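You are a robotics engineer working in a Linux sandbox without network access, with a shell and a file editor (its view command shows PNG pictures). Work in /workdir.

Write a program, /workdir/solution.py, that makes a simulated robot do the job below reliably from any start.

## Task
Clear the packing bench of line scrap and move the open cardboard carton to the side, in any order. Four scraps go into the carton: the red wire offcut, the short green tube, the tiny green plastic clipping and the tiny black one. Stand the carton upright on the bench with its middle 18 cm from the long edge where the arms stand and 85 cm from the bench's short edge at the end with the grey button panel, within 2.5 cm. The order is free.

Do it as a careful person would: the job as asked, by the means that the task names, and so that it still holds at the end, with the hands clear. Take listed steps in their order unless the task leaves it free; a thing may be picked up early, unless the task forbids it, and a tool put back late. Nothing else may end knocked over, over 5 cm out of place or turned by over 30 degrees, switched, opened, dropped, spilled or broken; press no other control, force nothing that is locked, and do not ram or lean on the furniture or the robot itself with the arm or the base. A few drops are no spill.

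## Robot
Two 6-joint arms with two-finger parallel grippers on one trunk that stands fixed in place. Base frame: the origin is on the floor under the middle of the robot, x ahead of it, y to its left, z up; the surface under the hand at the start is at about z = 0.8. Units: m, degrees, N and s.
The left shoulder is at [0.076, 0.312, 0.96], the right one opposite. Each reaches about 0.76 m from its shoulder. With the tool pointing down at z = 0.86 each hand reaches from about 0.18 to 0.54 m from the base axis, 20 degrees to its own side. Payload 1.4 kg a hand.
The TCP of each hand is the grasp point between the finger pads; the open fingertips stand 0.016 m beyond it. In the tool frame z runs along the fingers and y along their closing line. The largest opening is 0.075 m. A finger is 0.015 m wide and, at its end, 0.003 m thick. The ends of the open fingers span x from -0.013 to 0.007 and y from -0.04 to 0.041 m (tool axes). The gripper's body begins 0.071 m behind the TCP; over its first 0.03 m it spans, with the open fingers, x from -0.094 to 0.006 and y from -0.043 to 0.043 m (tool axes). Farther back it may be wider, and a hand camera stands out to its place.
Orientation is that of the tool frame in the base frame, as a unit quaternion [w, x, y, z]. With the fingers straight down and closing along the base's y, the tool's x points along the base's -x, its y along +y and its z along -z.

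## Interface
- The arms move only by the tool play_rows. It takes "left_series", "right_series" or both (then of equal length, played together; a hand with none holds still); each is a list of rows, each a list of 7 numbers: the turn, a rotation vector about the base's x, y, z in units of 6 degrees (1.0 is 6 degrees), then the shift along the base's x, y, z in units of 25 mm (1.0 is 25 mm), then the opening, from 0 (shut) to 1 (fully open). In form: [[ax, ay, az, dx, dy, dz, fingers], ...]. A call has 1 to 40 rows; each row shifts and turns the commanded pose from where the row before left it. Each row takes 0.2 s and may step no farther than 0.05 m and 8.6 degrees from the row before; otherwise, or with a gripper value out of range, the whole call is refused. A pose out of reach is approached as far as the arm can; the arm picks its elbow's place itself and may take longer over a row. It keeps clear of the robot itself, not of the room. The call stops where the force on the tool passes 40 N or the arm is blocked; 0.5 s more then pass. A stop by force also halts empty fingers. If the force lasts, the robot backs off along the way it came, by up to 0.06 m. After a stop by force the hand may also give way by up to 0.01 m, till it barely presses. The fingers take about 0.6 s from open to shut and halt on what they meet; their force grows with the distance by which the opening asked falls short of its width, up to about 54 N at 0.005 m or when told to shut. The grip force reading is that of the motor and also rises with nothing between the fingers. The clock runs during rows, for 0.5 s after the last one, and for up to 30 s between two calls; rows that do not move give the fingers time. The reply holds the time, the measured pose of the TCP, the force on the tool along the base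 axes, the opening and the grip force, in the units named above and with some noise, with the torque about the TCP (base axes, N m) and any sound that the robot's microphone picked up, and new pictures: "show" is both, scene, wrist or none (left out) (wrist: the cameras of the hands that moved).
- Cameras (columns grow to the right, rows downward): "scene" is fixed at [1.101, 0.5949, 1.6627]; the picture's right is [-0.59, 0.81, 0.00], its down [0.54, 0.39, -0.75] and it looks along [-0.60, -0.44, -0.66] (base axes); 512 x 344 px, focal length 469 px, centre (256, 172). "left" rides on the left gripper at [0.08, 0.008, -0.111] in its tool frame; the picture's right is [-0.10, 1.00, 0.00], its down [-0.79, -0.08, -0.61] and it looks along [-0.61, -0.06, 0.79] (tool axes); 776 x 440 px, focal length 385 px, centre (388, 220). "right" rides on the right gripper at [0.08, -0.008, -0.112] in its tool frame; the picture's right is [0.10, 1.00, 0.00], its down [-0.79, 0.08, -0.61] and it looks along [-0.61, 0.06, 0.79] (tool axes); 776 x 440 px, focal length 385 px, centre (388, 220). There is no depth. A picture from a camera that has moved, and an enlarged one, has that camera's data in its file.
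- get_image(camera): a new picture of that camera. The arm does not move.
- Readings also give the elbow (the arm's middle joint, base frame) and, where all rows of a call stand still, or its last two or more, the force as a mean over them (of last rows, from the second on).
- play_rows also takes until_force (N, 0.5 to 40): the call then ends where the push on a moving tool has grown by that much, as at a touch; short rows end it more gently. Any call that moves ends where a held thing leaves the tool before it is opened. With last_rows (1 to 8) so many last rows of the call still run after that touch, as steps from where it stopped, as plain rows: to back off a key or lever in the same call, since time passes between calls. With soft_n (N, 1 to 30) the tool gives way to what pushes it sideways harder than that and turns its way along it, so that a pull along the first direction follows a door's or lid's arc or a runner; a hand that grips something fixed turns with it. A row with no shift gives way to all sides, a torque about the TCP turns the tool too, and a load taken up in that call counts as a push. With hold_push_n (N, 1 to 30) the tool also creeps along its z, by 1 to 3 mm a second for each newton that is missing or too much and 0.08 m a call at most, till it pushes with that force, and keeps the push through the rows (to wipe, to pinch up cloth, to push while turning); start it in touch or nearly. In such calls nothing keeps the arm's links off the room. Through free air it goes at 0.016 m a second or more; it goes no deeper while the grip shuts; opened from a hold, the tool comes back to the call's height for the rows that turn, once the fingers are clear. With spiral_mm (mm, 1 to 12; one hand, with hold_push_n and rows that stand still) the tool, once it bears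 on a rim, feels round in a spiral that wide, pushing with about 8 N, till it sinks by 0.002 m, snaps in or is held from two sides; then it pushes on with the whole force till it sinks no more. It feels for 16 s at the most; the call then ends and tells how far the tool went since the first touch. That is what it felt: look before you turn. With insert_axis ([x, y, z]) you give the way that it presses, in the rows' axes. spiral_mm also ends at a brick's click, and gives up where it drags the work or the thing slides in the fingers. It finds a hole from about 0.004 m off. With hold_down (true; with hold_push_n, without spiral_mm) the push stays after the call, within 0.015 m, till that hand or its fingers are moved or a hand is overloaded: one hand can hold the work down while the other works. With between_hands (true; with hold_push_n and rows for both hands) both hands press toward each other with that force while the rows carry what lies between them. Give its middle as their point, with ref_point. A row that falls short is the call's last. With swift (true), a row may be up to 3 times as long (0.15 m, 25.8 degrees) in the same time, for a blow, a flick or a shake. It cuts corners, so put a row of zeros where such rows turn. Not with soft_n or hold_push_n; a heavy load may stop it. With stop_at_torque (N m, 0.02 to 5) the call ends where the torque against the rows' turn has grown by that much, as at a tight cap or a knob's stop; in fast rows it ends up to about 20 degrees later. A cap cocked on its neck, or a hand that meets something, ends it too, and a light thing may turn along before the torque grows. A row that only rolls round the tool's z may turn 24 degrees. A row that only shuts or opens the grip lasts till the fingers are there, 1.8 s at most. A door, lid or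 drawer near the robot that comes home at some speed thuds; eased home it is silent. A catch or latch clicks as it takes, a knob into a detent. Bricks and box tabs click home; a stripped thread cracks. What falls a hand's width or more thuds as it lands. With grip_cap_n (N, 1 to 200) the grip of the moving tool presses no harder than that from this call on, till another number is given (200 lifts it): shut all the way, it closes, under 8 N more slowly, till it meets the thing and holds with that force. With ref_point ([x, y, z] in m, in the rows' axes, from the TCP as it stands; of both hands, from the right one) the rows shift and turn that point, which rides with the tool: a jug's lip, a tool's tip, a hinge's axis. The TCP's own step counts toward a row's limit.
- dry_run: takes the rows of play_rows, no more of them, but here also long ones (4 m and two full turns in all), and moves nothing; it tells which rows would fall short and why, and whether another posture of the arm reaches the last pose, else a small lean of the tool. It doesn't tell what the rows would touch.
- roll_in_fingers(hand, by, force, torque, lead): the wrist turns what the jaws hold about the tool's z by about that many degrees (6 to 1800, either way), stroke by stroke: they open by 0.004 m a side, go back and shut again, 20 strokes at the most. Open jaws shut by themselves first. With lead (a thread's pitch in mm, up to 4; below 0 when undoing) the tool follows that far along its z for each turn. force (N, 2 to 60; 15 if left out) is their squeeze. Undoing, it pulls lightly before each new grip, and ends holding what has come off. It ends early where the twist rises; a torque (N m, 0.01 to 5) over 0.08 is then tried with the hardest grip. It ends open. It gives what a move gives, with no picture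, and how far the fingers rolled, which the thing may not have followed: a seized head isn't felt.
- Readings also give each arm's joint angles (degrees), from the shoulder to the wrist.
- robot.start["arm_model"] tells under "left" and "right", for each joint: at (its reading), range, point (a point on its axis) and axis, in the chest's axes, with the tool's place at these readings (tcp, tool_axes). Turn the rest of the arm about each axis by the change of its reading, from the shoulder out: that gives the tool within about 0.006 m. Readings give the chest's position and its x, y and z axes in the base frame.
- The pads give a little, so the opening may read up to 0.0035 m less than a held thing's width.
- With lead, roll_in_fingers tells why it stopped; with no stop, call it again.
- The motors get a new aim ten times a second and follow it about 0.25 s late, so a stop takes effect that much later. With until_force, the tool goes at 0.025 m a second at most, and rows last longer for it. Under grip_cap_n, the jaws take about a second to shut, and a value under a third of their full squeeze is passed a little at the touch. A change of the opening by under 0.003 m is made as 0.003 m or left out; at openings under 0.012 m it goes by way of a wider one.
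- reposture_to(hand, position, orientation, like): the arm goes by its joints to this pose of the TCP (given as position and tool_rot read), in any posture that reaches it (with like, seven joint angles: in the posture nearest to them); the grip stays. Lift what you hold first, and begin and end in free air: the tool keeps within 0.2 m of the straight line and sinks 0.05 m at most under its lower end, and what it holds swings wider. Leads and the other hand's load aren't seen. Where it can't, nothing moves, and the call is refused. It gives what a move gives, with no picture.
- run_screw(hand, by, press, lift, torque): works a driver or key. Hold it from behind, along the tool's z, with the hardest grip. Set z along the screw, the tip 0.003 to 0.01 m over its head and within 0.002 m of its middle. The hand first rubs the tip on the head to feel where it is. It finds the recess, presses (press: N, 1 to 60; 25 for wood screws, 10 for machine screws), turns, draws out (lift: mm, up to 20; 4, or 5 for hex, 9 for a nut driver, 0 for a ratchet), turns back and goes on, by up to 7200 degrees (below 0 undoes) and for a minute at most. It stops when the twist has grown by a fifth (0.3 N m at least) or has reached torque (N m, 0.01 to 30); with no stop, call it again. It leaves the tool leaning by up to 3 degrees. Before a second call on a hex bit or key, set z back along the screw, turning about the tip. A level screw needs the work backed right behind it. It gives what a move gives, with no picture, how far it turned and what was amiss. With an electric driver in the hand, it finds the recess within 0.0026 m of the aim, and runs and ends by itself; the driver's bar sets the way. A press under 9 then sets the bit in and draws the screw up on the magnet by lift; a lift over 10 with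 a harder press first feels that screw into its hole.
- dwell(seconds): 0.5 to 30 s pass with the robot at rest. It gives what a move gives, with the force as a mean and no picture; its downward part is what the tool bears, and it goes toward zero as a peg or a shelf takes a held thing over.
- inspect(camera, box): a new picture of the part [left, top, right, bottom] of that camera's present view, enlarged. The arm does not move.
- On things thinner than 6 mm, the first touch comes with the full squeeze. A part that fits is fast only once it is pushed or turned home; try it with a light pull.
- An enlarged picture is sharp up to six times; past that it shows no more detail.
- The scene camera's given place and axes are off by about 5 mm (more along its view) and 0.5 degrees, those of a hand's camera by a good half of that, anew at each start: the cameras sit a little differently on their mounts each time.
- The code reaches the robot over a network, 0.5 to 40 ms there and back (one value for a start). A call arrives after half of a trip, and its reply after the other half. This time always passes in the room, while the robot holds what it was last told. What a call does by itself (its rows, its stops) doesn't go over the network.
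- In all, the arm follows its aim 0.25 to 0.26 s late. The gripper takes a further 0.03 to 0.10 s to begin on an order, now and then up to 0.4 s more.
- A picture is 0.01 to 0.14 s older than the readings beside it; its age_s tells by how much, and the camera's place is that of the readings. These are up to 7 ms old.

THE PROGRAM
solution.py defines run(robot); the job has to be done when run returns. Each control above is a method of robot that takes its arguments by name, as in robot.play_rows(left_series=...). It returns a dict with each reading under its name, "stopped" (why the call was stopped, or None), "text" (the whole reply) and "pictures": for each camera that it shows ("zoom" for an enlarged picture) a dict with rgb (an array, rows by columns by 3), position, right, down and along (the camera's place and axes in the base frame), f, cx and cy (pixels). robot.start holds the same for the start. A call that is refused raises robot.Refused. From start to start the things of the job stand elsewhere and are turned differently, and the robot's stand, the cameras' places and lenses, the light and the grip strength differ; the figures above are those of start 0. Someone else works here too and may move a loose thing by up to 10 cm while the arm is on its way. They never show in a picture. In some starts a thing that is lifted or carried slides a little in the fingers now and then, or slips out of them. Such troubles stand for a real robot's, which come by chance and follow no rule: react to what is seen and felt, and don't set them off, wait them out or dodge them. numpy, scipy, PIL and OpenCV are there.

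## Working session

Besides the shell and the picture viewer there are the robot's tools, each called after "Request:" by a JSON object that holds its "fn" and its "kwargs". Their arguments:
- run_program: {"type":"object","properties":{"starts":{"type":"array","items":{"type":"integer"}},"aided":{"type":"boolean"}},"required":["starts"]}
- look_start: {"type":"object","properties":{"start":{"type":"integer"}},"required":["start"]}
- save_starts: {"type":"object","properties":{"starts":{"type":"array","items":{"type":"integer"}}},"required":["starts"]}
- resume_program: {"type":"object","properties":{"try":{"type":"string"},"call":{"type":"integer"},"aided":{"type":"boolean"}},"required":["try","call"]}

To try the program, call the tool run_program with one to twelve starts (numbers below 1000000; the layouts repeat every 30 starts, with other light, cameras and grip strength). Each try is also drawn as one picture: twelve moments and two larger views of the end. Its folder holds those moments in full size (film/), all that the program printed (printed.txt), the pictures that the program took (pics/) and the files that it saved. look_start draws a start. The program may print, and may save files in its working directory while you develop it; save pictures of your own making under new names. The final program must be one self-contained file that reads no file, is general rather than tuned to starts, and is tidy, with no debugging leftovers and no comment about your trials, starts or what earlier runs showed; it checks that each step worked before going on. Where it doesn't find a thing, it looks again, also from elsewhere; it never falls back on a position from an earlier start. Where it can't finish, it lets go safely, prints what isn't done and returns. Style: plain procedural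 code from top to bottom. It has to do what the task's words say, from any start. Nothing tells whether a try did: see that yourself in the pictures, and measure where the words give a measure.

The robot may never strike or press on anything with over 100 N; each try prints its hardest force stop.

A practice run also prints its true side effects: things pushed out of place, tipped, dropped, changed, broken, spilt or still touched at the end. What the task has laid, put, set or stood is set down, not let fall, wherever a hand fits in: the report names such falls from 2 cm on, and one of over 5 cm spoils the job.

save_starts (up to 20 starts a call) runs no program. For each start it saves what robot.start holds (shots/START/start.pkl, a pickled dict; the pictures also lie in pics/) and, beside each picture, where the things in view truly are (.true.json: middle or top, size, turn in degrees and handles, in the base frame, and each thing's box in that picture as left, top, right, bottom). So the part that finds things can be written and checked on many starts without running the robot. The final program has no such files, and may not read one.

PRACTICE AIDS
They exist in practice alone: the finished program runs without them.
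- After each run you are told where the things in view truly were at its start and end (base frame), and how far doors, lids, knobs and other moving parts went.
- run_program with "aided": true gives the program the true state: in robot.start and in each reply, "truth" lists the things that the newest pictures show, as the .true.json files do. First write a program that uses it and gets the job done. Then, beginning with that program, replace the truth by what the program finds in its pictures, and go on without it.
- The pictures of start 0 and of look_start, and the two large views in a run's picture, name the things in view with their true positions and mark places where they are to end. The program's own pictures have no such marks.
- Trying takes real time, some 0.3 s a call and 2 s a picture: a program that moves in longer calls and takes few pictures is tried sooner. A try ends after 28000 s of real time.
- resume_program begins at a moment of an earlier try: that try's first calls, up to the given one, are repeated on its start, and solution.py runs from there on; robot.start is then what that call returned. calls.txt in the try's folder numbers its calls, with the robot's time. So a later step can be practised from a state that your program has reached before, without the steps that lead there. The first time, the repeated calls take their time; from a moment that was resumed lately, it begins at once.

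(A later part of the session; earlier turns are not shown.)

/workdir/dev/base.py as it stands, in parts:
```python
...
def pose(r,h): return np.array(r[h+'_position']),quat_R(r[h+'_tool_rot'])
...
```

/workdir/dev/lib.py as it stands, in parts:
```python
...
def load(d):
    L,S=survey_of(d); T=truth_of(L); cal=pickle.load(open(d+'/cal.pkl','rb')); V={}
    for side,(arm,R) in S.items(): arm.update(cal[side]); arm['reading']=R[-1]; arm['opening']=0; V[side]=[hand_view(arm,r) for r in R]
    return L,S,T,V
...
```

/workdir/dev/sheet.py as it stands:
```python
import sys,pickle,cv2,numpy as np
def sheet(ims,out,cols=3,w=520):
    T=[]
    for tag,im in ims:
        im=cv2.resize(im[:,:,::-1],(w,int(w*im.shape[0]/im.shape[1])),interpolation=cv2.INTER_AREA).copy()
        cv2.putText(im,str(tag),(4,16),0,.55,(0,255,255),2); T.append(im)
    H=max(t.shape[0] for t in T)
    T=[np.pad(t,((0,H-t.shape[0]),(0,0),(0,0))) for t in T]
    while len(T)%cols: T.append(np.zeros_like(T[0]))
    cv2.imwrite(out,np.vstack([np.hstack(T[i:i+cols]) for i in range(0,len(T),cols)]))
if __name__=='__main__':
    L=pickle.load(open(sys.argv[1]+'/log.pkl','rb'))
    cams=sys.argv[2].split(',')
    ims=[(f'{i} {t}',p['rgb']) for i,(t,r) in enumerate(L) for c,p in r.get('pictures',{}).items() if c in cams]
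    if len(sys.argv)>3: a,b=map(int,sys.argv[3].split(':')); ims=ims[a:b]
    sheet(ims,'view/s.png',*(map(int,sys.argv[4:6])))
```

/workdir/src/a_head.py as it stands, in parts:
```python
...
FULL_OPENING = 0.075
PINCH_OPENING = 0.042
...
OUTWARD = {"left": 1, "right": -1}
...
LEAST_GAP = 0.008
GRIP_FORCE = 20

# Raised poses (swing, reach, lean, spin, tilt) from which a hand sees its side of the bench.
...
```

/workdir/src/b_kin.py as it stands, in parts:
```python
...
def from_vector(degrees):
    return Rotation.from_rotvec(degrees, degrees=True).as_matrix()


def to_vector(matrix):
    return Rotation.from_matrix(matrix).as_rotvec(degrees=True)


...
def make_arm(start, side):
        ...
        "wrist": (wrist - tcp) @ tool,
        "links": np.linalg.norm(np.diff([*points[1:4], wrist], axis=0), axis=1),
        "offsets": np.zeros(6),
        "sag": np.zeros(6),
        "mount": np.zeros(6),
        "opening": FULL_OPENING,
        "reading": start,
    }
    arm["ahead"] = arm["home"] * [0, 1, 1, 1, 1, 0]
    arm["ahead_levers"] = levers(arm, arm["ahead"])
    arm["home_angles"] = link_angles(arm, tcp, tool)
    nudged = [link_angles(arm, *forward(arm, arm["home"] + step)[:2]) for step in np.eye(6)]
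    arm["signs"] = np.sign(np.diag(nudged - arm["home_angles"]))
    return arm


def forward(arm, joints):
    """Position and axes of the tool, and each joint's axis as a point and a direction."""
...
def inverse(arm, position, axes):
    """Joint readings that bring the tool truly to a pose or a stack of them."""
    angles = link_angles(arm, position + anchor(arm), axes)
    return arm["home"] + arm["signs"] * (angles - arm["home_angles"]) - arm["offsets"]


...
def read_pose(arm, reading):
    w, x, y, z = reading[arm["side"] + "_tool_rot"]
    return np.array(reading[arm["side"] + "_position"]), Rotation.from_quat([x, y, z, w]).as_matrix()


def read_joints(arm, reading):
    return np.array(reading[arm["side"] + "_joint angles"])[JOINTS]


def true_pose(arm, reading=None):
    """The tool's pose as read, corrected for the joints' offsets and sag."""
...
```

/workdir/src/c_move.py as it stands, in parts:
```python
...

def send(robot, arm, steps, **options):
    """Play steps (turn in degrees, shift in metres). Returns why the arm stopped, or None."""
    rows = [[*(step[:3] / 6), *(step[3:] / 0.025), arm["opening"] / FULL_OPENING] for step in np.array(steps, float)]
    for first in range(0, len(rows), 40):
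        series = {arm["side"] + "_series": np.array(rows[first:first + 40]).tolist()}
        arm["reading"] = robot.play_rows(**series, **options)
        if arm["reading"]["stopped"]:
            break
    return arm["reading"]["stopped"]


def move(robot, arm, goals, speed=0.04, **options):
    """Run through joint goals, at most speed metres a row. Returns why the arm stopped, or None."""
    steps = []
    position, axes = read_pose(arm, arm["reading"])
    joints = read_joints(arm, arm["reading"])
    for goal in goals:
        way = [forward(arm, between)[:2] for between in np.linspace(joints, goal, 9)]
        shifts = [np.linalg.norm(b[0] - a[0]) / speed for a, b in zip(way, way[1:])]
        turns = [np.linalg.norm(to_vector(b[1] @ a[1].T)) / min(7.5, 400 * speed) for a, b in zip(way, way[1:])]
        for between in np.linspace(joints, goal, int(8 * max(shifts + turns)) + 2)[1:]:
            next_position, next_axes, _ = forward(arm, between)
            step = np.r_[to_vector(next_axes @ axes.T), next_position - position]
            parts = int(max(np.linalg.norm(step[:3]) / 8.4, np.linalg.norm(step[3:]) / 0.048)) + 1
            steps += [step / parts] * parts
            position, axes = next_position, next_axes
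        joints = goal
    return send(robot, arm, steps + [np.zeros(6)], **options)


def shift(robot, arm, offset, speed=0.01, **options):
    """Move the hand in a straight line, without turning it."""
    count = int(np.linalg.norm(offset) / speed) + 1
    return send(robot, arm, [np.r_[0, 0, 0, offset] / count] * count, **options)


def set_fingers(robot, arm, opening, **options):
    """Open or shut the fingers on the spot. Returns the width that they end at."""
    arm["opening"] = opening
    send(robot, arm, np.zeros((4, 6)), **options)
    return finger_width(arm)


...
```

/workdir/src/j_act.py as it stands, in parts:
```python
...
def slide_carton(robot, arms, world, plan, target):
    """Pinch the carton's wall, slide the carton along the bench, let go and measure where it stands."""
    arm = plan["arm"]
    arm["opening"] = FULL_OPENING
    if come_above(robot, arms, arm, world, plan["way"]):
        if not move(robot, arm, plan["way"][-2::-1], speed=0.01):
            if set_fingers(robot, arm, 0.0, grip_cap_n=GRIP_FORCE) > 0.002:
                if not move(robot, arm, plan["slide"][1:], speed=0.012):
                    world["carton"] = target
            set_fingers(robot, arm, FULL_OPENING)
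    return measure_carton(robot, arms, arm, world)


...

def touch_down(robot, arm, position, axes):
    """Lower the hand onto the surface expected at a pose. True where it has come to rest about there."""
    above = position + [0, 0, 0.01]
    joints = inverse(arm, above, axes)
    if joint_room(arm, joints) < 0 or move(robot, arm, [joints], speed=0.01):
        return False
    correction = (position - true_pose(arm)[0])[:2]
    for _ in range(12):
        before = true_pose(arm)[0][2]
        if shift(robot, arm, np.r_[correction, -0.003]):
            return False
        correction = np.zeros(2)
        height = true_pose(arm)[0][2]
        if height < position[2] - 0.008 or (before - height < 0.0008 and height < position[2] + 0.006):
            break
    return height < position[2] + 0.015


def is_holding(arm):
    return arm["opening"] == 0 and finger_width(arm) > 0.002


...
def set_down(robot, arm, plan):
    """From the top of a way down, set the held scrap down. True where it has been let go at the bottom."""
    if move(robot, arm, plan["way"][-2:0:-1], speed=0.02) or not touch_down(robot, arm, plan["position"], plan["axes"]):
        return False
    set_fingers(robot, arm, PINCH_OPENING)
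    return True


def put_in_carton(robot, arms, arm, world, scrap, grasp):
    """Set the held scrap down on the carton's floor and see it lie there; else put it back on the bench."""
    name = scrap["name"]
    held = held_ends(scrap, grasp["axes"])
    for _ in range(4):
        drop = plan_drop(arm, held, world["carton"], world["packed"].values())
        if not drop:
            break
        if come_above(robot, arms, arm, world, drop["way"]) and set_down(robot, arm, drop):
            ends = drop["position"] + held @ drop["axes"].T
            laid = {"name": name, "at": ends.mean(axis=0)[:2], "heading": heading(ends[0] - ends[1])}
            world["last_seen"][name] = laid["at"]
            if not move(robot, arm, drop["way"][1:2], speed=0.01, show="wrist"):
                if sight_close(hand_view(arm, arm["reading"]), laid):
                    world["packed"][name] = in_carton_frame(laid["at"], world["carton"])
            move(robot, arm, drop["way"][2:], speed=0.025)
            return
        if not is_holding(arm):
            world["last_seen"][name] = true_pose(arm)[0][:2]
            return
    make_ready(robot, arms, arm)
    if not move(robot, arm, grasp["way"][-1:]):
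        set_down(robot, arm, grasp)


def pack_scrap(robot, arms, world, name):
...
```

Request:
{"fn": "run_program", "kwargs": {"starts": [7], "aided": true}}

```text
start 7: the program ran to its end; ended at 288 s after 134 calls; force stops 0; side effects: none; picture: runs/008_start7/film.png
truly, at the start (base frame, m): red wire offcut middle [0.407, 0.509, 0.804], turned 4.0 degrees; open cardboard box middle [0.578, 0.194, 0.89], turned -90.0 degrees; plastic clipping middle [0.575, 0.464, 0.803], turned 174.0 degrees; packing bench top [0.73, 0.075, 0.8], turned -90.0 degrees; green tube offcut middle [0.369, -0.34, 0.804], turned 142.0 degrees; plastic clipping middle [0.484, -0.408, 0.803], turned -62.0 degrees; shipping label middle [0.64, -0.59, 0.801], turned -85.0 degrees; pen middle [0.63, 0.55, 0.805], turned -96.0 degrees; shipping label middle [0.73, -0.58, 0.801], turned -94.0 degrees
truly, at the end (base frame, m): red wire offcut middle [0.544, -0.129, 0.81], turned -95.0 degrees; open cardboard box middle [0.496, -0.101, 0.89], turned -90.0 degrees; plastic clipping middle [0.536, -0.07, 0.811], turned -112.0 degrees; packing bench top [0.73, 0.075, 0.8], turned -90.0 degrees; green tube offcut middle [0.465, -0.107, 0.81], turned 105.0 degrees
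truly, parts that move: barcode scanner trigger turns from 0 (shut) to 12 (open) degrees: -0 at the start, -0 to -0 on the way, -0 at the end; tare key slides from 0 (shut) to 2 (open) mm: -0 at the start, -0 to -0 on the way, -0 at the end
128 [stopped] pack_scrap/put_in_carton/set_down/move stopped in row 11 (right hand): the held thing left the tool; the commanded pose is now the measured one
Done: the four scraps lie in the carton, which stands 0.004 m from its place.
```

View /workdir/runs/008_start7/film.png

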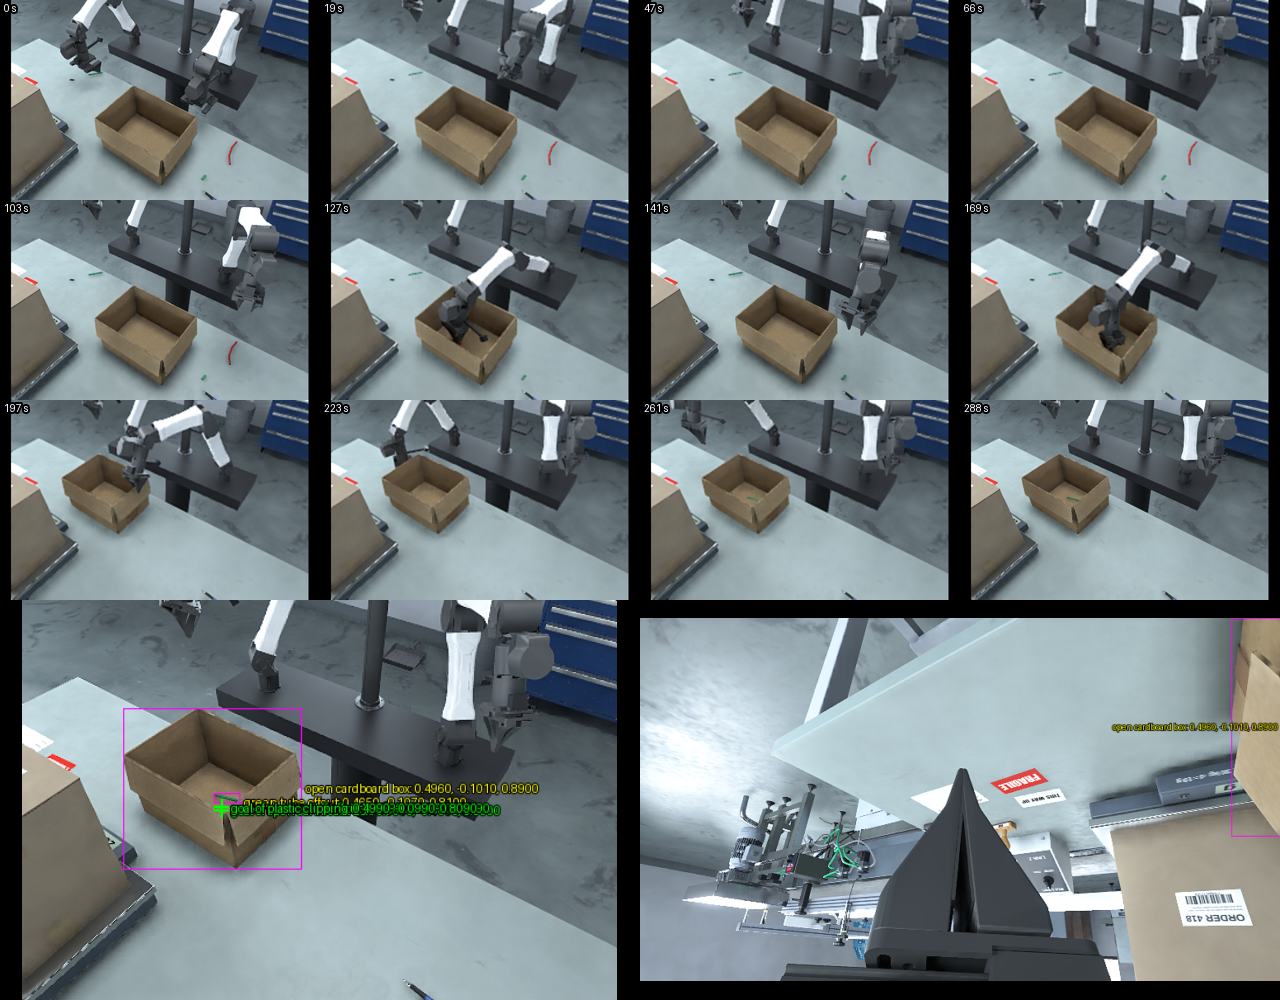

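```bash
cd /workdir && cat > dev/tr.py <<'E'
exec(open('/workdir/dev/lib.py').read())
d=sys.argv[1]; a,b=map(int,sys.argv[2].split(':')) if len(sys.argv)>2 else (0,9999)
L=pickle.load(open(d+'/log.pkl','rb')); N=pickle.load(open(d+'/notes.pkl','rb'))
arms={s:make_arm(L[0][1],s) for s in OUTWARD}
def short(r):
    if isinstance(r,dict): return {k:(np.round(v,3).tolist() if not isinstance(v,str) else v) for k,v in r.items() if k in('name','at','heading','position','cost')}
    if isinstance(r,tuple): return [np.round(x,3).tolist() for x in r]
    return r
for i,(t,r) in enumerate(L):
    kw=r.get('kw',{}); side=next((s for s in OUTWARD if s+'_series' in kw),None)
    if side and a<=i<b and 'survey' not in t:
        p,A=true_pose(arms[side],r); rows=np.array(kw[side+'_series'])
        print(i,t[-34:].ljust(34),side[0],len(rows),(p*1e3).round(1),'dz %.1f'%(rows[:,5].sum()*25),'F',r[side+'_contact_force'],'w %.1f'%(r[side+'_gripper_width']*1e3),r[side+'_finger_force'],'STOP' if r['stopped'] else '',r.get('sound',''))
    for j,n,c,res,extra in N:
        if j==i:
            if extra: arms[extra['side']].update(extra)
            if a<=i<b: print('      >',n,short(res))
E
python3 dev/tr.py runs/008_start7 | sed 's/  */ /g'
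```

```text
1 lift_clear/move l 13 [ 289.3 302.9 1056.6] dz 174.7 F [0.8, 0.3, -2.8] w 75.0 0.1 
2 lift_clear/move r 13 [ 381.4 -299.7 1054.7] dz 175.8 F [0.1, 0.1, -2.7] w 75.0 0.0 
 > calibrate 424
 > calibrate 402
 > find_goal [[0.5, -0.108], -0.6]
 > fit_carton [ 0.58 0.193 -0.333]
 > fit_carton [ 0.584 0.197 -0. ]
 > agree_on {'name': 'red wire', 'at': [0.41, 0.499], 'heading': 8.601}
 > agree_on {'name': 'green clipping', 'at': [0.574, 0.461], 'heading': -5.248}
 > agree_on {'name': 'green tube', 'at': [0.369, -0.34], 'heading': -38.973}
 > agree_on {'name': 'black clipping', 'at': [0.484, -0.41], 'heading': -60.691}
 > choose_place [ 0.58 0.193 -0.333]
 > plan_grasp {'position': [0.407, 0.498, 0.817], 'cost': 0.012}
31 pack_scrap/pick_up/come_above/move l 7 [ 391.4 490.2 1057.6] dz -1.6 F [-4.7, -1.9, -3.3] w 42.0 0.0 
 > fit_carton [ 0.58 0.192 -0.333]
 > carton_has_moved False
33 pack_scrap/pick_up/move l 11 [410.6 500.7 861.8] dz -200.8 F [0.6, -0.3, 1.1] w 42.0 0.0 
 > sight_close {'at': [0.41, 0.497], 'heading': -171.343}
34 pack_scrap/pick_up/touch_down/move l 5 [407.6 496.7 825.5] dz -36.3 F [0.8, -0.2, 1.6] w 42.0 0.0 
35 ack_scrap/pick_up/touch_down/shift l 1 [407.4 496.6 822.7] dz -3.0 F [-0.5, -0.1, 1.4] w 42.0 0.1 
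36 ack_scrap/pick_up/touch_down/shift l 1 [407.9 496.5 819.2] dz -3.0 F [-0.5, 0.0, 1.8] w 42.0 0.0 
37 ack_scrap/pick_up/touch_down/shift l 1 [408. 496.4 815.9] dz -3.0 F [0.3, -0.3, 3.1] w 42.0 0.4 
38 ack_scrap/pick_up/touch_down/shift l 1 [408. 496.4 815.8] dz -3.0 F [0.9, 0.8, 3.4] w 42.0 0.2 
39 pack_scrap/pick_up/set_fingers l 4 [408.7 497.2 815.9] dz 0.0 F [-0.7, 0.8, 2.6] w 6.5 40.9 
40 pack_scrap/pick_up/move l 13 [ 394.5 488.9 1044.6] dz 242.5 F [-0.3, 0.5, -1.8] w 6.5 41.5 
 > plan_drop {'position': [0.61, 0.168, 0.825], 'cost': 1.0}
41 crap/put_in_carton/come_above/move l 15 [ 585.7 175. 1066.6] dz 11.9 F [5.1, -1.3, 3.5] w 6.5 40.9 
 > fit_carton [ 0.58 0.193 -0.667]
 > carton_has_moved False
43 _scrap/put_in_carton/set_down/move l 14 [605.5 167.2 839.5] dz -204.2 F [-0.7, 0.8, -3.2] w 6.5 40.8 
44 in_carton/set_down/touch_down/move l 2 [612.9 166.1 840.3] dz -8.3 F [10.0, -2.7, 0.7] w 6.5 40.9 
45 n_carton/set_down/touch_down/shift l 1 [608.7 167.8 836.9] dz -3.0 F [7.6, -1.5, -0.6] w 6.5 41.1 
46 n_carton/set_down/touch_down/shift l 1 [608.6 168. 835.3] dz -3.0 F [3.7, -0.8, 0.0] w 6.5 40.6 
47 n_carton/set_down/touch_down/shift l 1 [609.6 168.2 833.3] dz -3.0 F [1.8, -1.2, -0.1] w 6.5 40.7 
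48 n_carton/set_down/touch_down/shift l 1 [609.2 167.4 831.2] dz -3.0 F [12.4, -3.4, -0.3] w 6.5 41.1 
49 n_carton/set_down/touch_down/shift l 1 [609.6 167.8 829.7] dz -3.0 F [-0.7, 0.6, 0.2] w 6.5 41.3 
50 n_carton/set_down/touch_down/shift l 1 [609.6 167.1 827.7] dz -3.0 F [6.3, -1.1, 0.1] w 6.5 41.6 
51 n_carton/set_down/touch_down/shift l 1 [608.6 167.3 824.5] dz -3.0 F [-0.5, -0.1, 0.1] w 6.5 40.9 
52 n_carton/set_down/touch_down/shift l 1 [611. 168.1 824.5] dz -3.0 F [7.7, -2.1, 0.9] w 6.5 40.5 
53 put_in_carton/set_down/set_fingers l 4 [616.3 166.1 827.7] dz 0.0 F [2.9, -0.4, 0.0] w 41.6 0.0 
54 pack_scrap/put_in_carton/move l 5 [602.8 169.7 859.6] dz 32.9 F [-5.4, 2.3, -0.8] w 41.6 0.0 
 > sight_close {'at': [0.611, 0.165], 'heading': 90.212}
55 pack_scrap/put_in_carton/move l 11 [ 590.1 173.8 1046.3] dz 195.6 F [-4.1, 0.5, -4.1] w 41.6 0.0 
 > choose_place [ 0.58 0.193 -0.333]
 > plan_grasp {'position': [0.571, 0.461, 0.817], 'cost': 0.028}
56 pack_scrap/pick_up/come_above/move l 12 [ 543.2 451.9 1065.1] dz 11.8 F [-3.0, -0.6, -0.3] w 41.6 0.1 
 > fit_carton [ 0.576 0.191 -0. ]
 > carton_has_moved False
58 pack_scrap/pick_up/move l 12 [561.8 458.3 841.1] dz -209.2 F [4.4, 0.6, -3.6] w 41.6 0.0 
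 > sight_close {'at': [0.576, 0.46], 'heading': 174.238}
59 pack_scrap/pick_up/touch_down/move l 4 [577.7 463.6 840.2] dz -17.2 F [1.5, 0.7, 0.2] w 41.6 0.0 
60 ack_scrap/pick_up/touch_down/shift l 1 [567.8 458.6 819.6] dz -3.0 F [4.4, 0.8, -1.8] w 41.6 0.0 
61 ack_scrap/pick_up/touch_down/shift l 1 [571.2 459.9 824.2] dz -3.0 F [6.8, 2.3, -0.2] w 41.6 0.1 
62 ack_scrap/pick_up/touch_down/shift l 1 [571.2 460.1 821.5] dz -3.0 F [0.8, 0.7, -0.2] w 41.6 0.2 
63 ack_scrap/pick_up/touch_down/shift l 1 [571.3 460.2 819.4] dz -3.0 F [1.9, 0.6, -0.4] w 41.6 0.0 
64 ack_scrap/pick_up/touch_down/shift l 1 [571.7 460.1 817.2] dz -3.0 F [8.8, 1.9, -0.4] w 41.6 0.0 
65 ack_scrap/pick_up/touch_down/shift l 1 [572.7 460.7 816.2] dz -3.0 F [11.9, 3.4, 2.2] w 41.6 0.0 
66 ack_scrap/pick_up/touch_down/shift l 1 [572.6 460.3 816. ] dz -3.0 F [7.4, 2.2, 0.6] w 41.6 0.2 
67 pack_scrap/pick_up/set_fingers l 4 [573.2 459.4 818.9] dz 0.0 F [-5.3, -0.4, -0.9] w 8.8 36.3 
68 pack_scrap/pick_up/move l 13 [ 545.5 453.1 1056. ] dz 237.0 F [-3.2, -2.0, -2.2] w 9.0 15.9 
 > plan_drop {'position': [0.61, 0.218, 0.822], 'cost': 0.97}
69 crap/put_in_carton/come_above/move l 11 [ 592.9 220.4 1052.3] dz 2.9 F [10.4, -2.2, 5.1] w 9.0 16.4 
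 > fit_carton [ 0.577 0.192 -0. ]
 > carton_has_moved False
71 _scrap/put_in_carton/set_down/move l 13 [608.6 219. 858. ] dz -193.3 F [6.8, -1.4, 0.4] w 9.0 16.1 
72 in_carton/set_down/touch_down/move l 4 [611.4 217.9 841.9] dz -29.1 F [0.4, 0.4, 1.0] w 9.0 16.0 
73 n_carton/set_down/touch_down/shift l 1 [609.4 218.4 837.2] dz -3.0 F [-0.4, 0.0, 1.1] w 9.0 16.1 
74 n_carton/set_down/touch_down/shift l 1 [610.6 217.8 837.1] dz -3.0 F [-0.5, 0.7, 2.5] w 9.0 16.2 
75 n_carton/set_down/touch_down/shift l 1 [611. 218. 834.4] dz -3.0 F [-0.5, -0.3, 0.8] w 9.0 15.9 
76 n_carton/set_down/touch_down/shift l 1 [610.5 217.7 831.5] dz -3.0 F [0.1, 0.7, 1.7] w 9.0 15.8 
77 n_carton/set_down/touch_down/shift l 1 [610.3 218.1 827.9] dz -3.0 F [-0.2, -0.8, 1.1] w 9.0 16.2 
78 n_carton/set_down/touch_down/shift l 1 [611.9 217.9 827.8] dz -3.0 F [0.9, -1.1, 1.9] w 9.0 16.1 
79 put_in_carton/set_down/set_fingers l 4 [611.6 217.8 826.9] dz 0.0 F [-1.3, 0.2, 2.3] w 42.0 0.0 
80 pack_scrap/put_in_carton/move l 5 [605.8 218.1 847.5] dz 31.6 F [-3.7, -0.1, -0.2] w 42.0 0.1 
 > sight_close {'at': [0.621, 0.226], 'heading': 62.008}
81 pack_scrap/put_in_carton/move l 12 [ 594.7 220.2 1043.6] dz 209.1 F [1.7, -0.2, -2.2] w 42.0 0.0 
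 > choose_place [ 0.5 -0.108 -0.6 ]
82 arton/slide_carton/come_above/move l 10 [ 539.7 349.6 1068.8] dz 12.3 F [3.0, -0.5, 2.2] w 75.0 0.1 
 > fit_carton [ 0.578 0.191 -0.333]
 > carton_has_moved False
84 rap/bring_carton/slide_carton/move l 15 [539.6 350.1 957.2] dz -108.9 F [5.5, 0.3, 1.2] w 75.0 0.1 
85 ng_carton/slide_carton/set_fingers l 4 [539.2 351.2 958.2] dz 0.0 F [2.1, 0.8, 0.1] w 12.4 17.3 
86 rap/bring_carton/slide_carton/move l 31 [459. 56.2 959.9] dz 2.0 F [-4.6, 3.9, -2.7] w 12.0 20.9 
87 ng_carton/slide_carton/set_fingers l 4 [461.9 53.1 963.4] dz 0.0 F [-1.0, 1.3, 0.0] w 75.0 0.0 
88 ictures/make_ready/lift_clear/move l 7 [ 462.4 52.7 1060.8] dz 94.3 F [-6.7, 4.3, -4.2] w 75.0 0.1 
89 _carton/look_at/take_pictures/move l 5 [ 344.2 15. 1053.6] dz -2.8 F [5.5, -4.2, 4.1] w 48.1 0.1 
90 _carton/look_at/take_pictures/move l 10 [ 365.7 41.5 1057. ] dz 5.1 F [6.7, -5.8, 4.7] w 8.0 0.2 
 > fit_carton [ 0.496 -0.106 0.067]
 > plan_grasp {'position': [0.368, -0.341, 0.818], 'cost': 0.812}
92 up/come_above/make_ready/park/move l 17 [ 213.1 429.6 1065.4] dz 2.1 F [2.3, 0.9, 2.2] w 0.0 0.0 
93 pack_scrap/pick_up/come_above/move r 6 [ 351.2 -339.2 1060.1] dz 2.6 F [-4.5, -0.5, -3.5] w 41.8 0.1 
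 > fit_carton [ 0.498 -0.102 0.067]
 > carton_has_moved False
95 pack_scrap/pick_up/move r 11 [ 372. -340.6 862.4] dz -202.7 F [0.6, 0.3, 0.9] w 41.8 0.0 
 > sight_close {'at': [0.369, -0.34], 'heading': 140.897}
96 pack_scrap/pick_up/touch_down/move r 5 [ 368. -339.6 827.6] dz -34.2 F [-0.9, 0.2, 0.8] w 41.8 0.1 
97 ack_scrap/pick_up/touch_down/shift r 1 [ 368.4 -340.2 825.1] dz -3.0 F [-1.3, -0.3, 1.4] w 41.8 0.1 
98 ack_scrap/pick_up/touch_down/shift r 1 [ 369.5 -340.6 822.5] dz -3.0 F [0.2, -0.2, 1.9] w 41.8 0.0 
99 ack_scrap/pick_up/touch_down/shift r 1 [ 370.1 -340.7 819.3] dz -3.0 F [-0.2, 0.5, 1.6] w 41.8 0.1 
100 ack_scrap/pick_up/touch_down/shift r 1 [ 370.1 -340.4 817.3] dz -3.0 F [-1.0, -0.8, 2.8] w 41.8 0.2 
101 ack_scrap/pick_up/touch_down/shift r 1 [ 370.1 -340.7 817. ] dz -3.0 F [-2.3, 1.5, 4.7] w 41.8 0.0 
102 pack_scrap/pick_up/set_fingers r 4 [ 366.1 -344.2 815.8] dz 0.0 F [1.4, -1.5, 5.2] w 6.7 40.2 
103 pack_scrap/pick_up/move r 13 [ 356.8 -334.6 1049.2] dz 246.4 F [0.4, -1.1, -3.4] w 6.7 39.9 
 > plan_drop {'position': [0.466, -0.106, 0.823], 'cost': 0.638}
104 crap/put_in_carton/come_above/move r 8 [ 443.5 -115.1 1065.8] dz 13.0 F [-3.7, -1.2, -3.5] w 6.7 40.1 
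 > fit_carton [ 0.497 -0.104 -0.933]
 > carton_has_moved False
106 _scrap/put_in_carton/set_down/move r 14 [ 469. -106.7 866. ] dz -206.0 F [2.0, 0.5, 2.9] w 6.7 40.1 
107 in_carton/set_down/touch_down/move r 5 [ 465.9 -106.6 833.2] dz -33.7 F [-0.1, 0.3, 1.5] w 6.7 39.5 
108 n_carton/set_down/touch_down/shift r 1 [ 466. -106.2 829.5] dz -3.0 F [-0.4, -1.0, 0.7] w 6.7 40.3 
109 n_carton/set_down/touch_down/shift r 1 [ 466.2 -106.3 826.5] dz -3.0 F [0.2, -0.4, 1.6] w 6.7 39.8 
110 n_carton/set_down/touch_down/shift r 1 [ 466.8 -106. 824. ] dz -3.0 F [1.1, -0.5, 1.0] w 6.7 40.1 
111 n_carton/set_down/touch_down/shift r 1 [ 466.9 -105.9 823.7] dz -3.0 F [0.4, -0.7, 3.0] w 6.7 39.5 
112 put_in_carton/set_down/set_fingers r 4 [ 466.6 -105.8 822.1] dz 0.0 F [-0.2, -0.3, 1.6] w 41.8 0.0 
113 pack_scrap/put_in_carton/move r 6 [ 459.9 -108.3 844.5] dz 39.8 F [0.3, 0.1, -2.0] w 41.8 0.1 
 > sight_close {'at': [0.467, -0.106], 'heading': 104.304}
114 pack_scrap/put_in_carton/move r 12 [ 450.5 -112.5 1064.2] dz 217.2 F [5.2, 1.9, 3.0] w 41.8 0.1 
 > choose_place [ 0.496 -0.106 0.067]
 > plan_grasp {'position': [0.484, -0.409, 0.816], 'cost': 0.304}
115 pack_scrap/pick_up/come_above/move r 9 [ 459.5 -404. 1066.2] dz -6.0 F [2.0, -1.0, 3.4] w 41.8 0.1 
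 > fit_carton [ 0.498 -0.104 0.067]
 > carton_has_moved False
117 pack_scrap/pick_up/move r 12 [ 485.9 -408.5 860.3] dz -212.2 F [0.4, -1.1, 1.3] w 41.8 0.0 
 > sight_close {'at': [0.484, -0.409], 'heading': 117.772}
118 pack_scrap/pick_up/touch_down/move r 5 [ 483. -407.9 824.8] dz -35.1 F [1.3, 0.0, 1.4] w 41.8 0.1 
119 ack_scrap/pick_up/touch_down/shift r 1 [ 484. -408.6 822.9] dz -3.0 F [0.5, -0.6, 2.0] w 41.8 0.1 
120 ack_scrap/pick_up/touch_down/shift r 1 [ 483.7 -408.3 820.4] dz -3.0 F [0.6, 0.4, 2.2] w 41.8 0.1 
121 ack_scrap/pick_up/touch_down/shift r 1 [ 483.5 -408.4 816.8] dz -3.0 F [0.0, 0.7, 1.8] w 41.8 0.1 
122 ack_scrap/pick_up/touch_down/shift r 1 [ 483.6 -408.7 815.1] dz -3.0 F [-1.8, -0.6, 2.7] w 41.8 0.2 
123 ack_scrap/pick_up/touch_down/shift r 1 [ 483.7 -408.4 814.8] dz -3.0 F [-2.1, 0.4, 4.5] w 41.8 0.3 
124 pack_scrap/pick_up/set_fingers r 4 [ 483.4 -409.1 815. ] dz 0.0 F [-0.1, -0.3, 3.8] w 9.2 19.9 
125 pack_scrap/pick_up/move r 13 [ 462.2 -402.5 1043.5] dz 246.3 F [8.3, -2.2, 3.8] w 9.0 18.9 
 > plan_drop {'position': [0.496, -0.081, 0.823], 'cost': 1.305}
126 crap/put_in_carton/come_above/move r 18 [ 485.5 -86.8 1065.7] dz 16.5 F [-1.4, -0.5, 1.3] w 9.0 19.3 
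 > fit_carton [ 0.498 -0.104 0.067]
 > carton_has_moved False
128 _scrap/put_in_carton/set_down/move r 14 [497.8 -79.2 900.6] dz -205.3 F [2.3, 0.6, 0.5] w 0.0 14.3 STOP 
129 ictures/make_ready/lift_clear/move r 12 [ 491.6 -82.7 1057.6] dz 158.2 F [4.4, 2.1, 3.9] w 0.0 14.4 
130 h_scrap/look_at/take_pictures/move r 18 [ 403.6 -98.8 1058.1] dz 2.6 F [3.5, 2.0, 2.5] w 0.0 14.1 
131 h_scrap/look_at/take_pictures/move r 9 [ 373.1 -121.8 1058.1] dz -0.5 F [0.1, -0.3, -1.3] w 0.0 14.2 
132 h_scrap/look_at/take_pictures/move r 9 [ 385.8 -147.9 1059.9] dz 0.1 F [-0.3, -0.2, -1.3] w 0.0 14.3 
133 h_scrap/look_at/take_pictures/move r 9 [ 433.2 -161.9 1064. ] dz -0.1 F [1.4, 1.6, 2.4] w 0.0 14.9 
 > agree_on {'name': 'black clipping', 'at': [0.515, -0.05], 'heading': 67.028}
134 park/move r 21 [ 215.7 -430.6 1061.3] dz -2.8 F [1.5, -0.9, 2.7] w 0.0 13.8 
```

```bash
cd /workdir && sed -n 55,62p runs/008_start7/calls.txt | cut -c1-200; cat > dev/e5.py <<'E'
def run(robot):
    st=dict(robot.start)
    import pickle
    def show(t,r): print(t,r['clock'],np.round(np.array(r['left_position'])*1e3,1),r['left_joint angles'],r['left_contact_force'])
    def rows(d,n): return [[0,0,0,d[0]/n/.025,d[1]/n/.025,d[2]/n/.025,.56]]*n
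    show('s',st)
    for i in range(6): show('dwell',robot.dwell(seconds=.5))
    for n,d in((4,.08),(4,-.08),(8,.08),(8,-.08)):
        show(f'move {n} {d}',robot.play_rows(left_series=rows([-.3*d,0,d],n)))
        for i in range(4): show('  dwell',robot.dwell(seconds=.5))
E
cat src/a_head.py dev/e5.py > solution.py
```

```text
55 136.6 s play_rows
56 141.3 s play_rows
57 141.4 s get_image
58 144.4 s play_rows
59 145.8 s play_rows
60 146.5 s play_rows
61 147.2 s play_rows
62 148.0 s play_rows
```

Request:
{"fn": "resume_program", "kwargs": {"try": "008_start7", "call": 58}}

```text
start 7: the program ran to its end; ended at 174 s after 26 calls; force stops 0; side effects: none; picture: runs/009_start7/film.png
truly, at the start (base frame, m): red wire offcut middle [0.407, 0.509, 0.804], turned 4.0 degrees; open cardboard box middle [0.578, 0.194, 0.89], turned -90.0 degrees; plastic clipping middle [0.575, 0.464, 0.803], turned 174.0 degrees; packing bench top [0.73, 0.075, 0.8], turned -90.0 degrees; green tube offcut middle [0.369, -0.34, 0.804], turned 142.0 degrees; plastic clipping middle [0.484, -0.408, 0.803], turned -62.0 degrees; shipping label middle [0.64, -0.59, 0.801], turned -85.0 degrees; pen middle [0.63, 0.55, 0.805], turned -96.0 degrees; shipping label middle [0.73, -0.58, 0.801], turned -94.0 degrees
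truly, at the end (base frame, m): open cardboard box middle [0.574, 0.192, 0.89], turned -90.0 degrees; plastic clipping middle [0.575, 0.464, 0.803], turned 174.0 degrees; packing bench top [0.73, 0.075, 0.8], turned -90.0 degrees; green tube offcut middle [0.369, -0.34, 0.804], turned 142.0 degrees; plastic clipping middle [0.484, -0.408, 0.803], turned -62.0 degrees; pen middle [0.63, 0.55, 0.805], turned -96.0 degrees; marker pen middle [0.7, 0.53, 0.809], turned -82.0 degrees; small cardboard box middle [0.87, 0.48, 0.845], turned -93.0 degrees
well 145.5 [561.7 458.3 842.8] [-17.4, 63.2, 0.0, 38.9, 63.9, 85.4, -18.4] [-3.6, -0.9, -3.0]
dwell 146.5 [561.8 458.3 843. ] [-17.4, 63.2, 0.0, 38.9, 63.9, 85.4, -18.4] [-2.2, -0.8, -1.7]
dwell 147.5 [561.6 458.3 843.3] [-17.4, 63.2, 0.0, 38.8, 63.9, 85.4, -18.4] [-2.4, -1.3, -1.5]
dwell 148.5 [561.7 458.3 843.4] [-17.4, 63.1, 0.0, 38.8, 63.9, 85.4, -18.4] [-2.6, -1.2, -2.7]
dwell 149.6 [561.8 458.3 843.6] [-17.4, 63.1, 0.0, 38.8, 63.9, 85.4, -18.4] [-0.9, -1.2, -3.6]
dwell 150.6 [561.9 458.4 843.8] [-17.4, 63.1, 0.0, 38.8, 63.9, 85.4, -18.4] [-1.8, -1.4, -2.5]
move 4 0.08 151.9 [542.2 458.2 926.4] [-18.1, 58.5, 0.0, 28.8, 78.1, 85.4, -18.8] [-4.6, -2.3, -2.1]
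  dwell 152.9 [542.3 458.2 926.8] [-18.1, 58.4, 0.0, 28.7, 78.1, 85.4, -18.8] [1.1, -0.3, -1.7]
  dwell 153.9 [542.3 458.2 926.9] [-18.1, 58.4, 0.0, 28.7, 78.1, 85.4, -18.8] [1.0, -1.0, -2.2]
  dwell 155.0 [542.1 458.3 926.8] [-18.1, 58.4, 0.0, 28.7, 78.1, 85.4, -18.8] [1.4, 0.3, -1.8]
  dwell 156.0 [542.1 458.3 926.9] [-18.1, 58.4, 0.0, 28.7, 78.1, 85.4, -18.8] [0.4, -0.1, -1.3]
move 4 -0.08 157.3 [566.2 461.9 864.7] [-17.6, 60.8, 0.0, 38.7, 63.8, 85.5, -18.6] [0.1, 0.5, 1.7]
  dwell 158.3 [566.2 461.9 864.8] [-17.6, 60.8, 0.0, 38.7, 63.8, 85.5, -18.6] [-0.9, 0.2, 0.5]
  dwell 159.4 [566.2 461.8 864.7] [-17.6, 60.8, 0.0, 38.7, 63.8, 85.5, -18.6] [-0.5, 0.3, 1.9]
  dwell 160.4 [566.2 461.8 864.6] [-17.6, 60.8, 0.0, 38.7, 63.8, 85.5, -18.6] [-0.7, 0.1, 1.3]
  dwell 161.4 [566.2 461.7 864.6] [-17.6, 60.8, 0.0, 38.7, 63.8, 85.5, -18.6] [-1.1, 0.1, 1.3]
move 8 0.08 163.5 [542.9 458.7 930.3] [-18.1, 58.4, 0.0, 27.9, 78.5, 85.4, -18.8] [-1.7, -0.7, -1.4]
  dwell 164.6 [542.9 458.8 930.5] [-18.1, 58.4, 0.0, 27.9, 78.5, 85.4, -18.8] [0.0, -0.3, -1.7]
  dwell 165.6 [543.  458.8 930.6] [-18.1, 58.4, 0.0, 27.9, 78.5, 85.4, -18.8] [1.7, -0.3, -0.1]
  dwell 166.6 [543.  458.8 930.7] [-18.1, 58.4, 0.0, 27.9, 78.5, 85.4, -18.8] [0.4, -0.4, -1.1]
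  dwell 167.6 [543.  458.9 930.7] [-18.1, 58.4, 0.0, 27.9, 78.5, 85.4, -18.8] [1.6, -1.1, -1.2]
move 8 -0.08 169.8 [567.8 462.9 865.9] [-17.7, 61.6, 0.0, 36.9, 64.6, 85.5, -18.7] [-0.5, 0.1, 1.3]
  dwell 170.8 [567.8 462.8 865.9] [-17.7, 61.6, 0.0, 36.9, 64.6, 85.5, -18.7] [-1.4, -0.5, 0.6]
  dwell 171.8 [567.8 462.8 865.8] [-17.7, 61.6, 0.0, 36.9, 64.6, 85.5, -18.7] [-1.0, 1.0, 0.8]
  dwell 172.8 [567.7 462.7 865.7] [-17.7, 61.6, 0.0, 36.9, 64.6, 85.5, -18.7] [-0.9, -0.2, 1.7]
  dwell 173.8 [567.7 462.7 865.6] [-17.7, 61.6, 0.0, 36.9, 64.6, 85.5, -18.7] [-0.9, -0.3, 1.7]
```

```bash
cd /workdir && python3 - <<'E'
s=open('src/b_kin.py').read()
s=s.replace('''    arm["ahead"] = arm["home"] * [0, 1, 1, 1, 1, 0]
''','''    arm["command"] = read_pose(arm, start)
    arm["ahead"] = arm["home"] * [0, 1, 1, 1, 1, 0]
''')
open('src/b_kin.py','w').write(s)
s=open('src/c_move.py').read()
a=s.index('def send'); b=s.index('def set_fingers')
s=s[:a]+'''def send(robot, arm, steps, **options):
    """Play steps (turn in degrees, shift in metres). Returns why the arm stopped, or None."""
    steps = np.array(steps, float)
    rows = np.c_[steps[:, :3] / 6, steps[:, 3:] / 0.025, np.full(len(steps), arm["opening"] / FULL_OPENING)]
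    for first in range(0, len(rows), 40):
        arm["reading"] = robot.play_rows(**{arm["side"] + "_series": rows[first:first + 40].tolist()}, **options)
        if arm["reading"]["stopped"]:
            arm["command"] = read_pose(arm, arm["reading"])
            return arm["reading"]["stopped"]
    for step in steps:
        arm["command"] = arm["command"][0] + step[3:], from_vector(step[:3]) @ arm["command"][1]
    return None


def move(robot, arm, goals, speed=0.04, **options):
    """Run through joint goals, at most speed metres a row, and ease to rest. Returns why it stopped, or None."""
    steps = [np.zeros(6)]
    position, axes = arm["command"]
    joints = read_joints(arm, arm["reading"])
    for goal in (goal for goal in goals if np.isfinite(goal).all()):
        way = [forward(arm, between)[:2] for between in np.linspace(joints, goal, 9)]
        shifts = [np.linalg.norm(b[0] - a[0]) / speed for a, b in zip(way, way[1:])]
        turns = [np.linalg.norm(to_vector(b[1] @ a[1].T)) / min(7.5, 400 * speed) for a, b in zip(way, way[1:])]
        for between in np.linspace(joints, goal, int(8 * max(shifts + turns)) + 2)[1:]:
            next_position, next_axes, _ = forward(arm, between)
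            step = np.r_[to_vector(next_axes @ axes.T), next_position - position]
            parts = int(max(np.linalg.norm(step[:3]) / 8.4, np.linalg.norm(step[3:]) / 0.048)) + 1
            steps += [step / parts] * parts
            position, axes = next_position, next_axes
        joints = goal
    return send(robot, arm, steps[1:-1] + [share * steps[-1] for share in (0.55, 0.3, 0.15, 0)], **options)


'''+s[b:]
open('src/c_move.py','w').write(s)
s=open('src/j_act.py').read()
a=s.index('def touch_down'); b=s.index('def is_holding')
s=s[:a]+'''def touch_down(robot, arm, position, axes):
    """Lower the hand onto the surface expected at a pose. True where it has come to rest about there."""
    if move(robot, arm, [inverse(arm, position + [0, 0, 0.008], axes)], speed=0.008):
        return False
    stalls = 0
    for _ in range(16):
        before = true_pose(arm)[0] - position
        correction = -0.6 * before[:2] * (before[2] > 0.002 and stalls < 2)
        if send(robot, arm, [np.r_[0, 0, 0, np.clip(correction, -0.005, 0.005), -0.003]]):
            return False
        height = true_pose(arm)[0][2] - position[2]
        stalls = stalls + 1 if before[2] - height < 0.0008 else 0
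        if height < -0.008 or stalls >= (1 if height < 0.001 else 2 if height < 0.004 else 5):
            break
    return height < 0.015


'''+s[b:]
s=s.replace('''    if not move(robot, arm, grasp["way"][-1:]):
        set_down(robot, arm, grasp)
''','''    if not move(robot, arm, grasp["way"][-1:]):
        set_down(robot, arm, grasp)
    set_fingers(robot, arm, PINCH_OPENING)
''')
s=s.replace("    set_fingers(robot, arm, 0.0, grip_cap_n=GRIP_FORCE)\n    if not is","    set_fingers(robot, arm, 0.0, grip_cap_n=SCRAP_GRIP)\n    if not is").replace("GRIP_FORCE","CARTON_GRIP")
open('src/j_act.py','w').write(s)
s=open('src/a_head.py').read()
s=s.replace("GRIP_FORCE = 20\n","CARTON_GRIP = 20\nSCRAP_GRIP = 35\n")
open('src/a_head.py','w').write(s)
E
cat src/*.py dev/harness.py > solution.py
```

```text
(no output)
```

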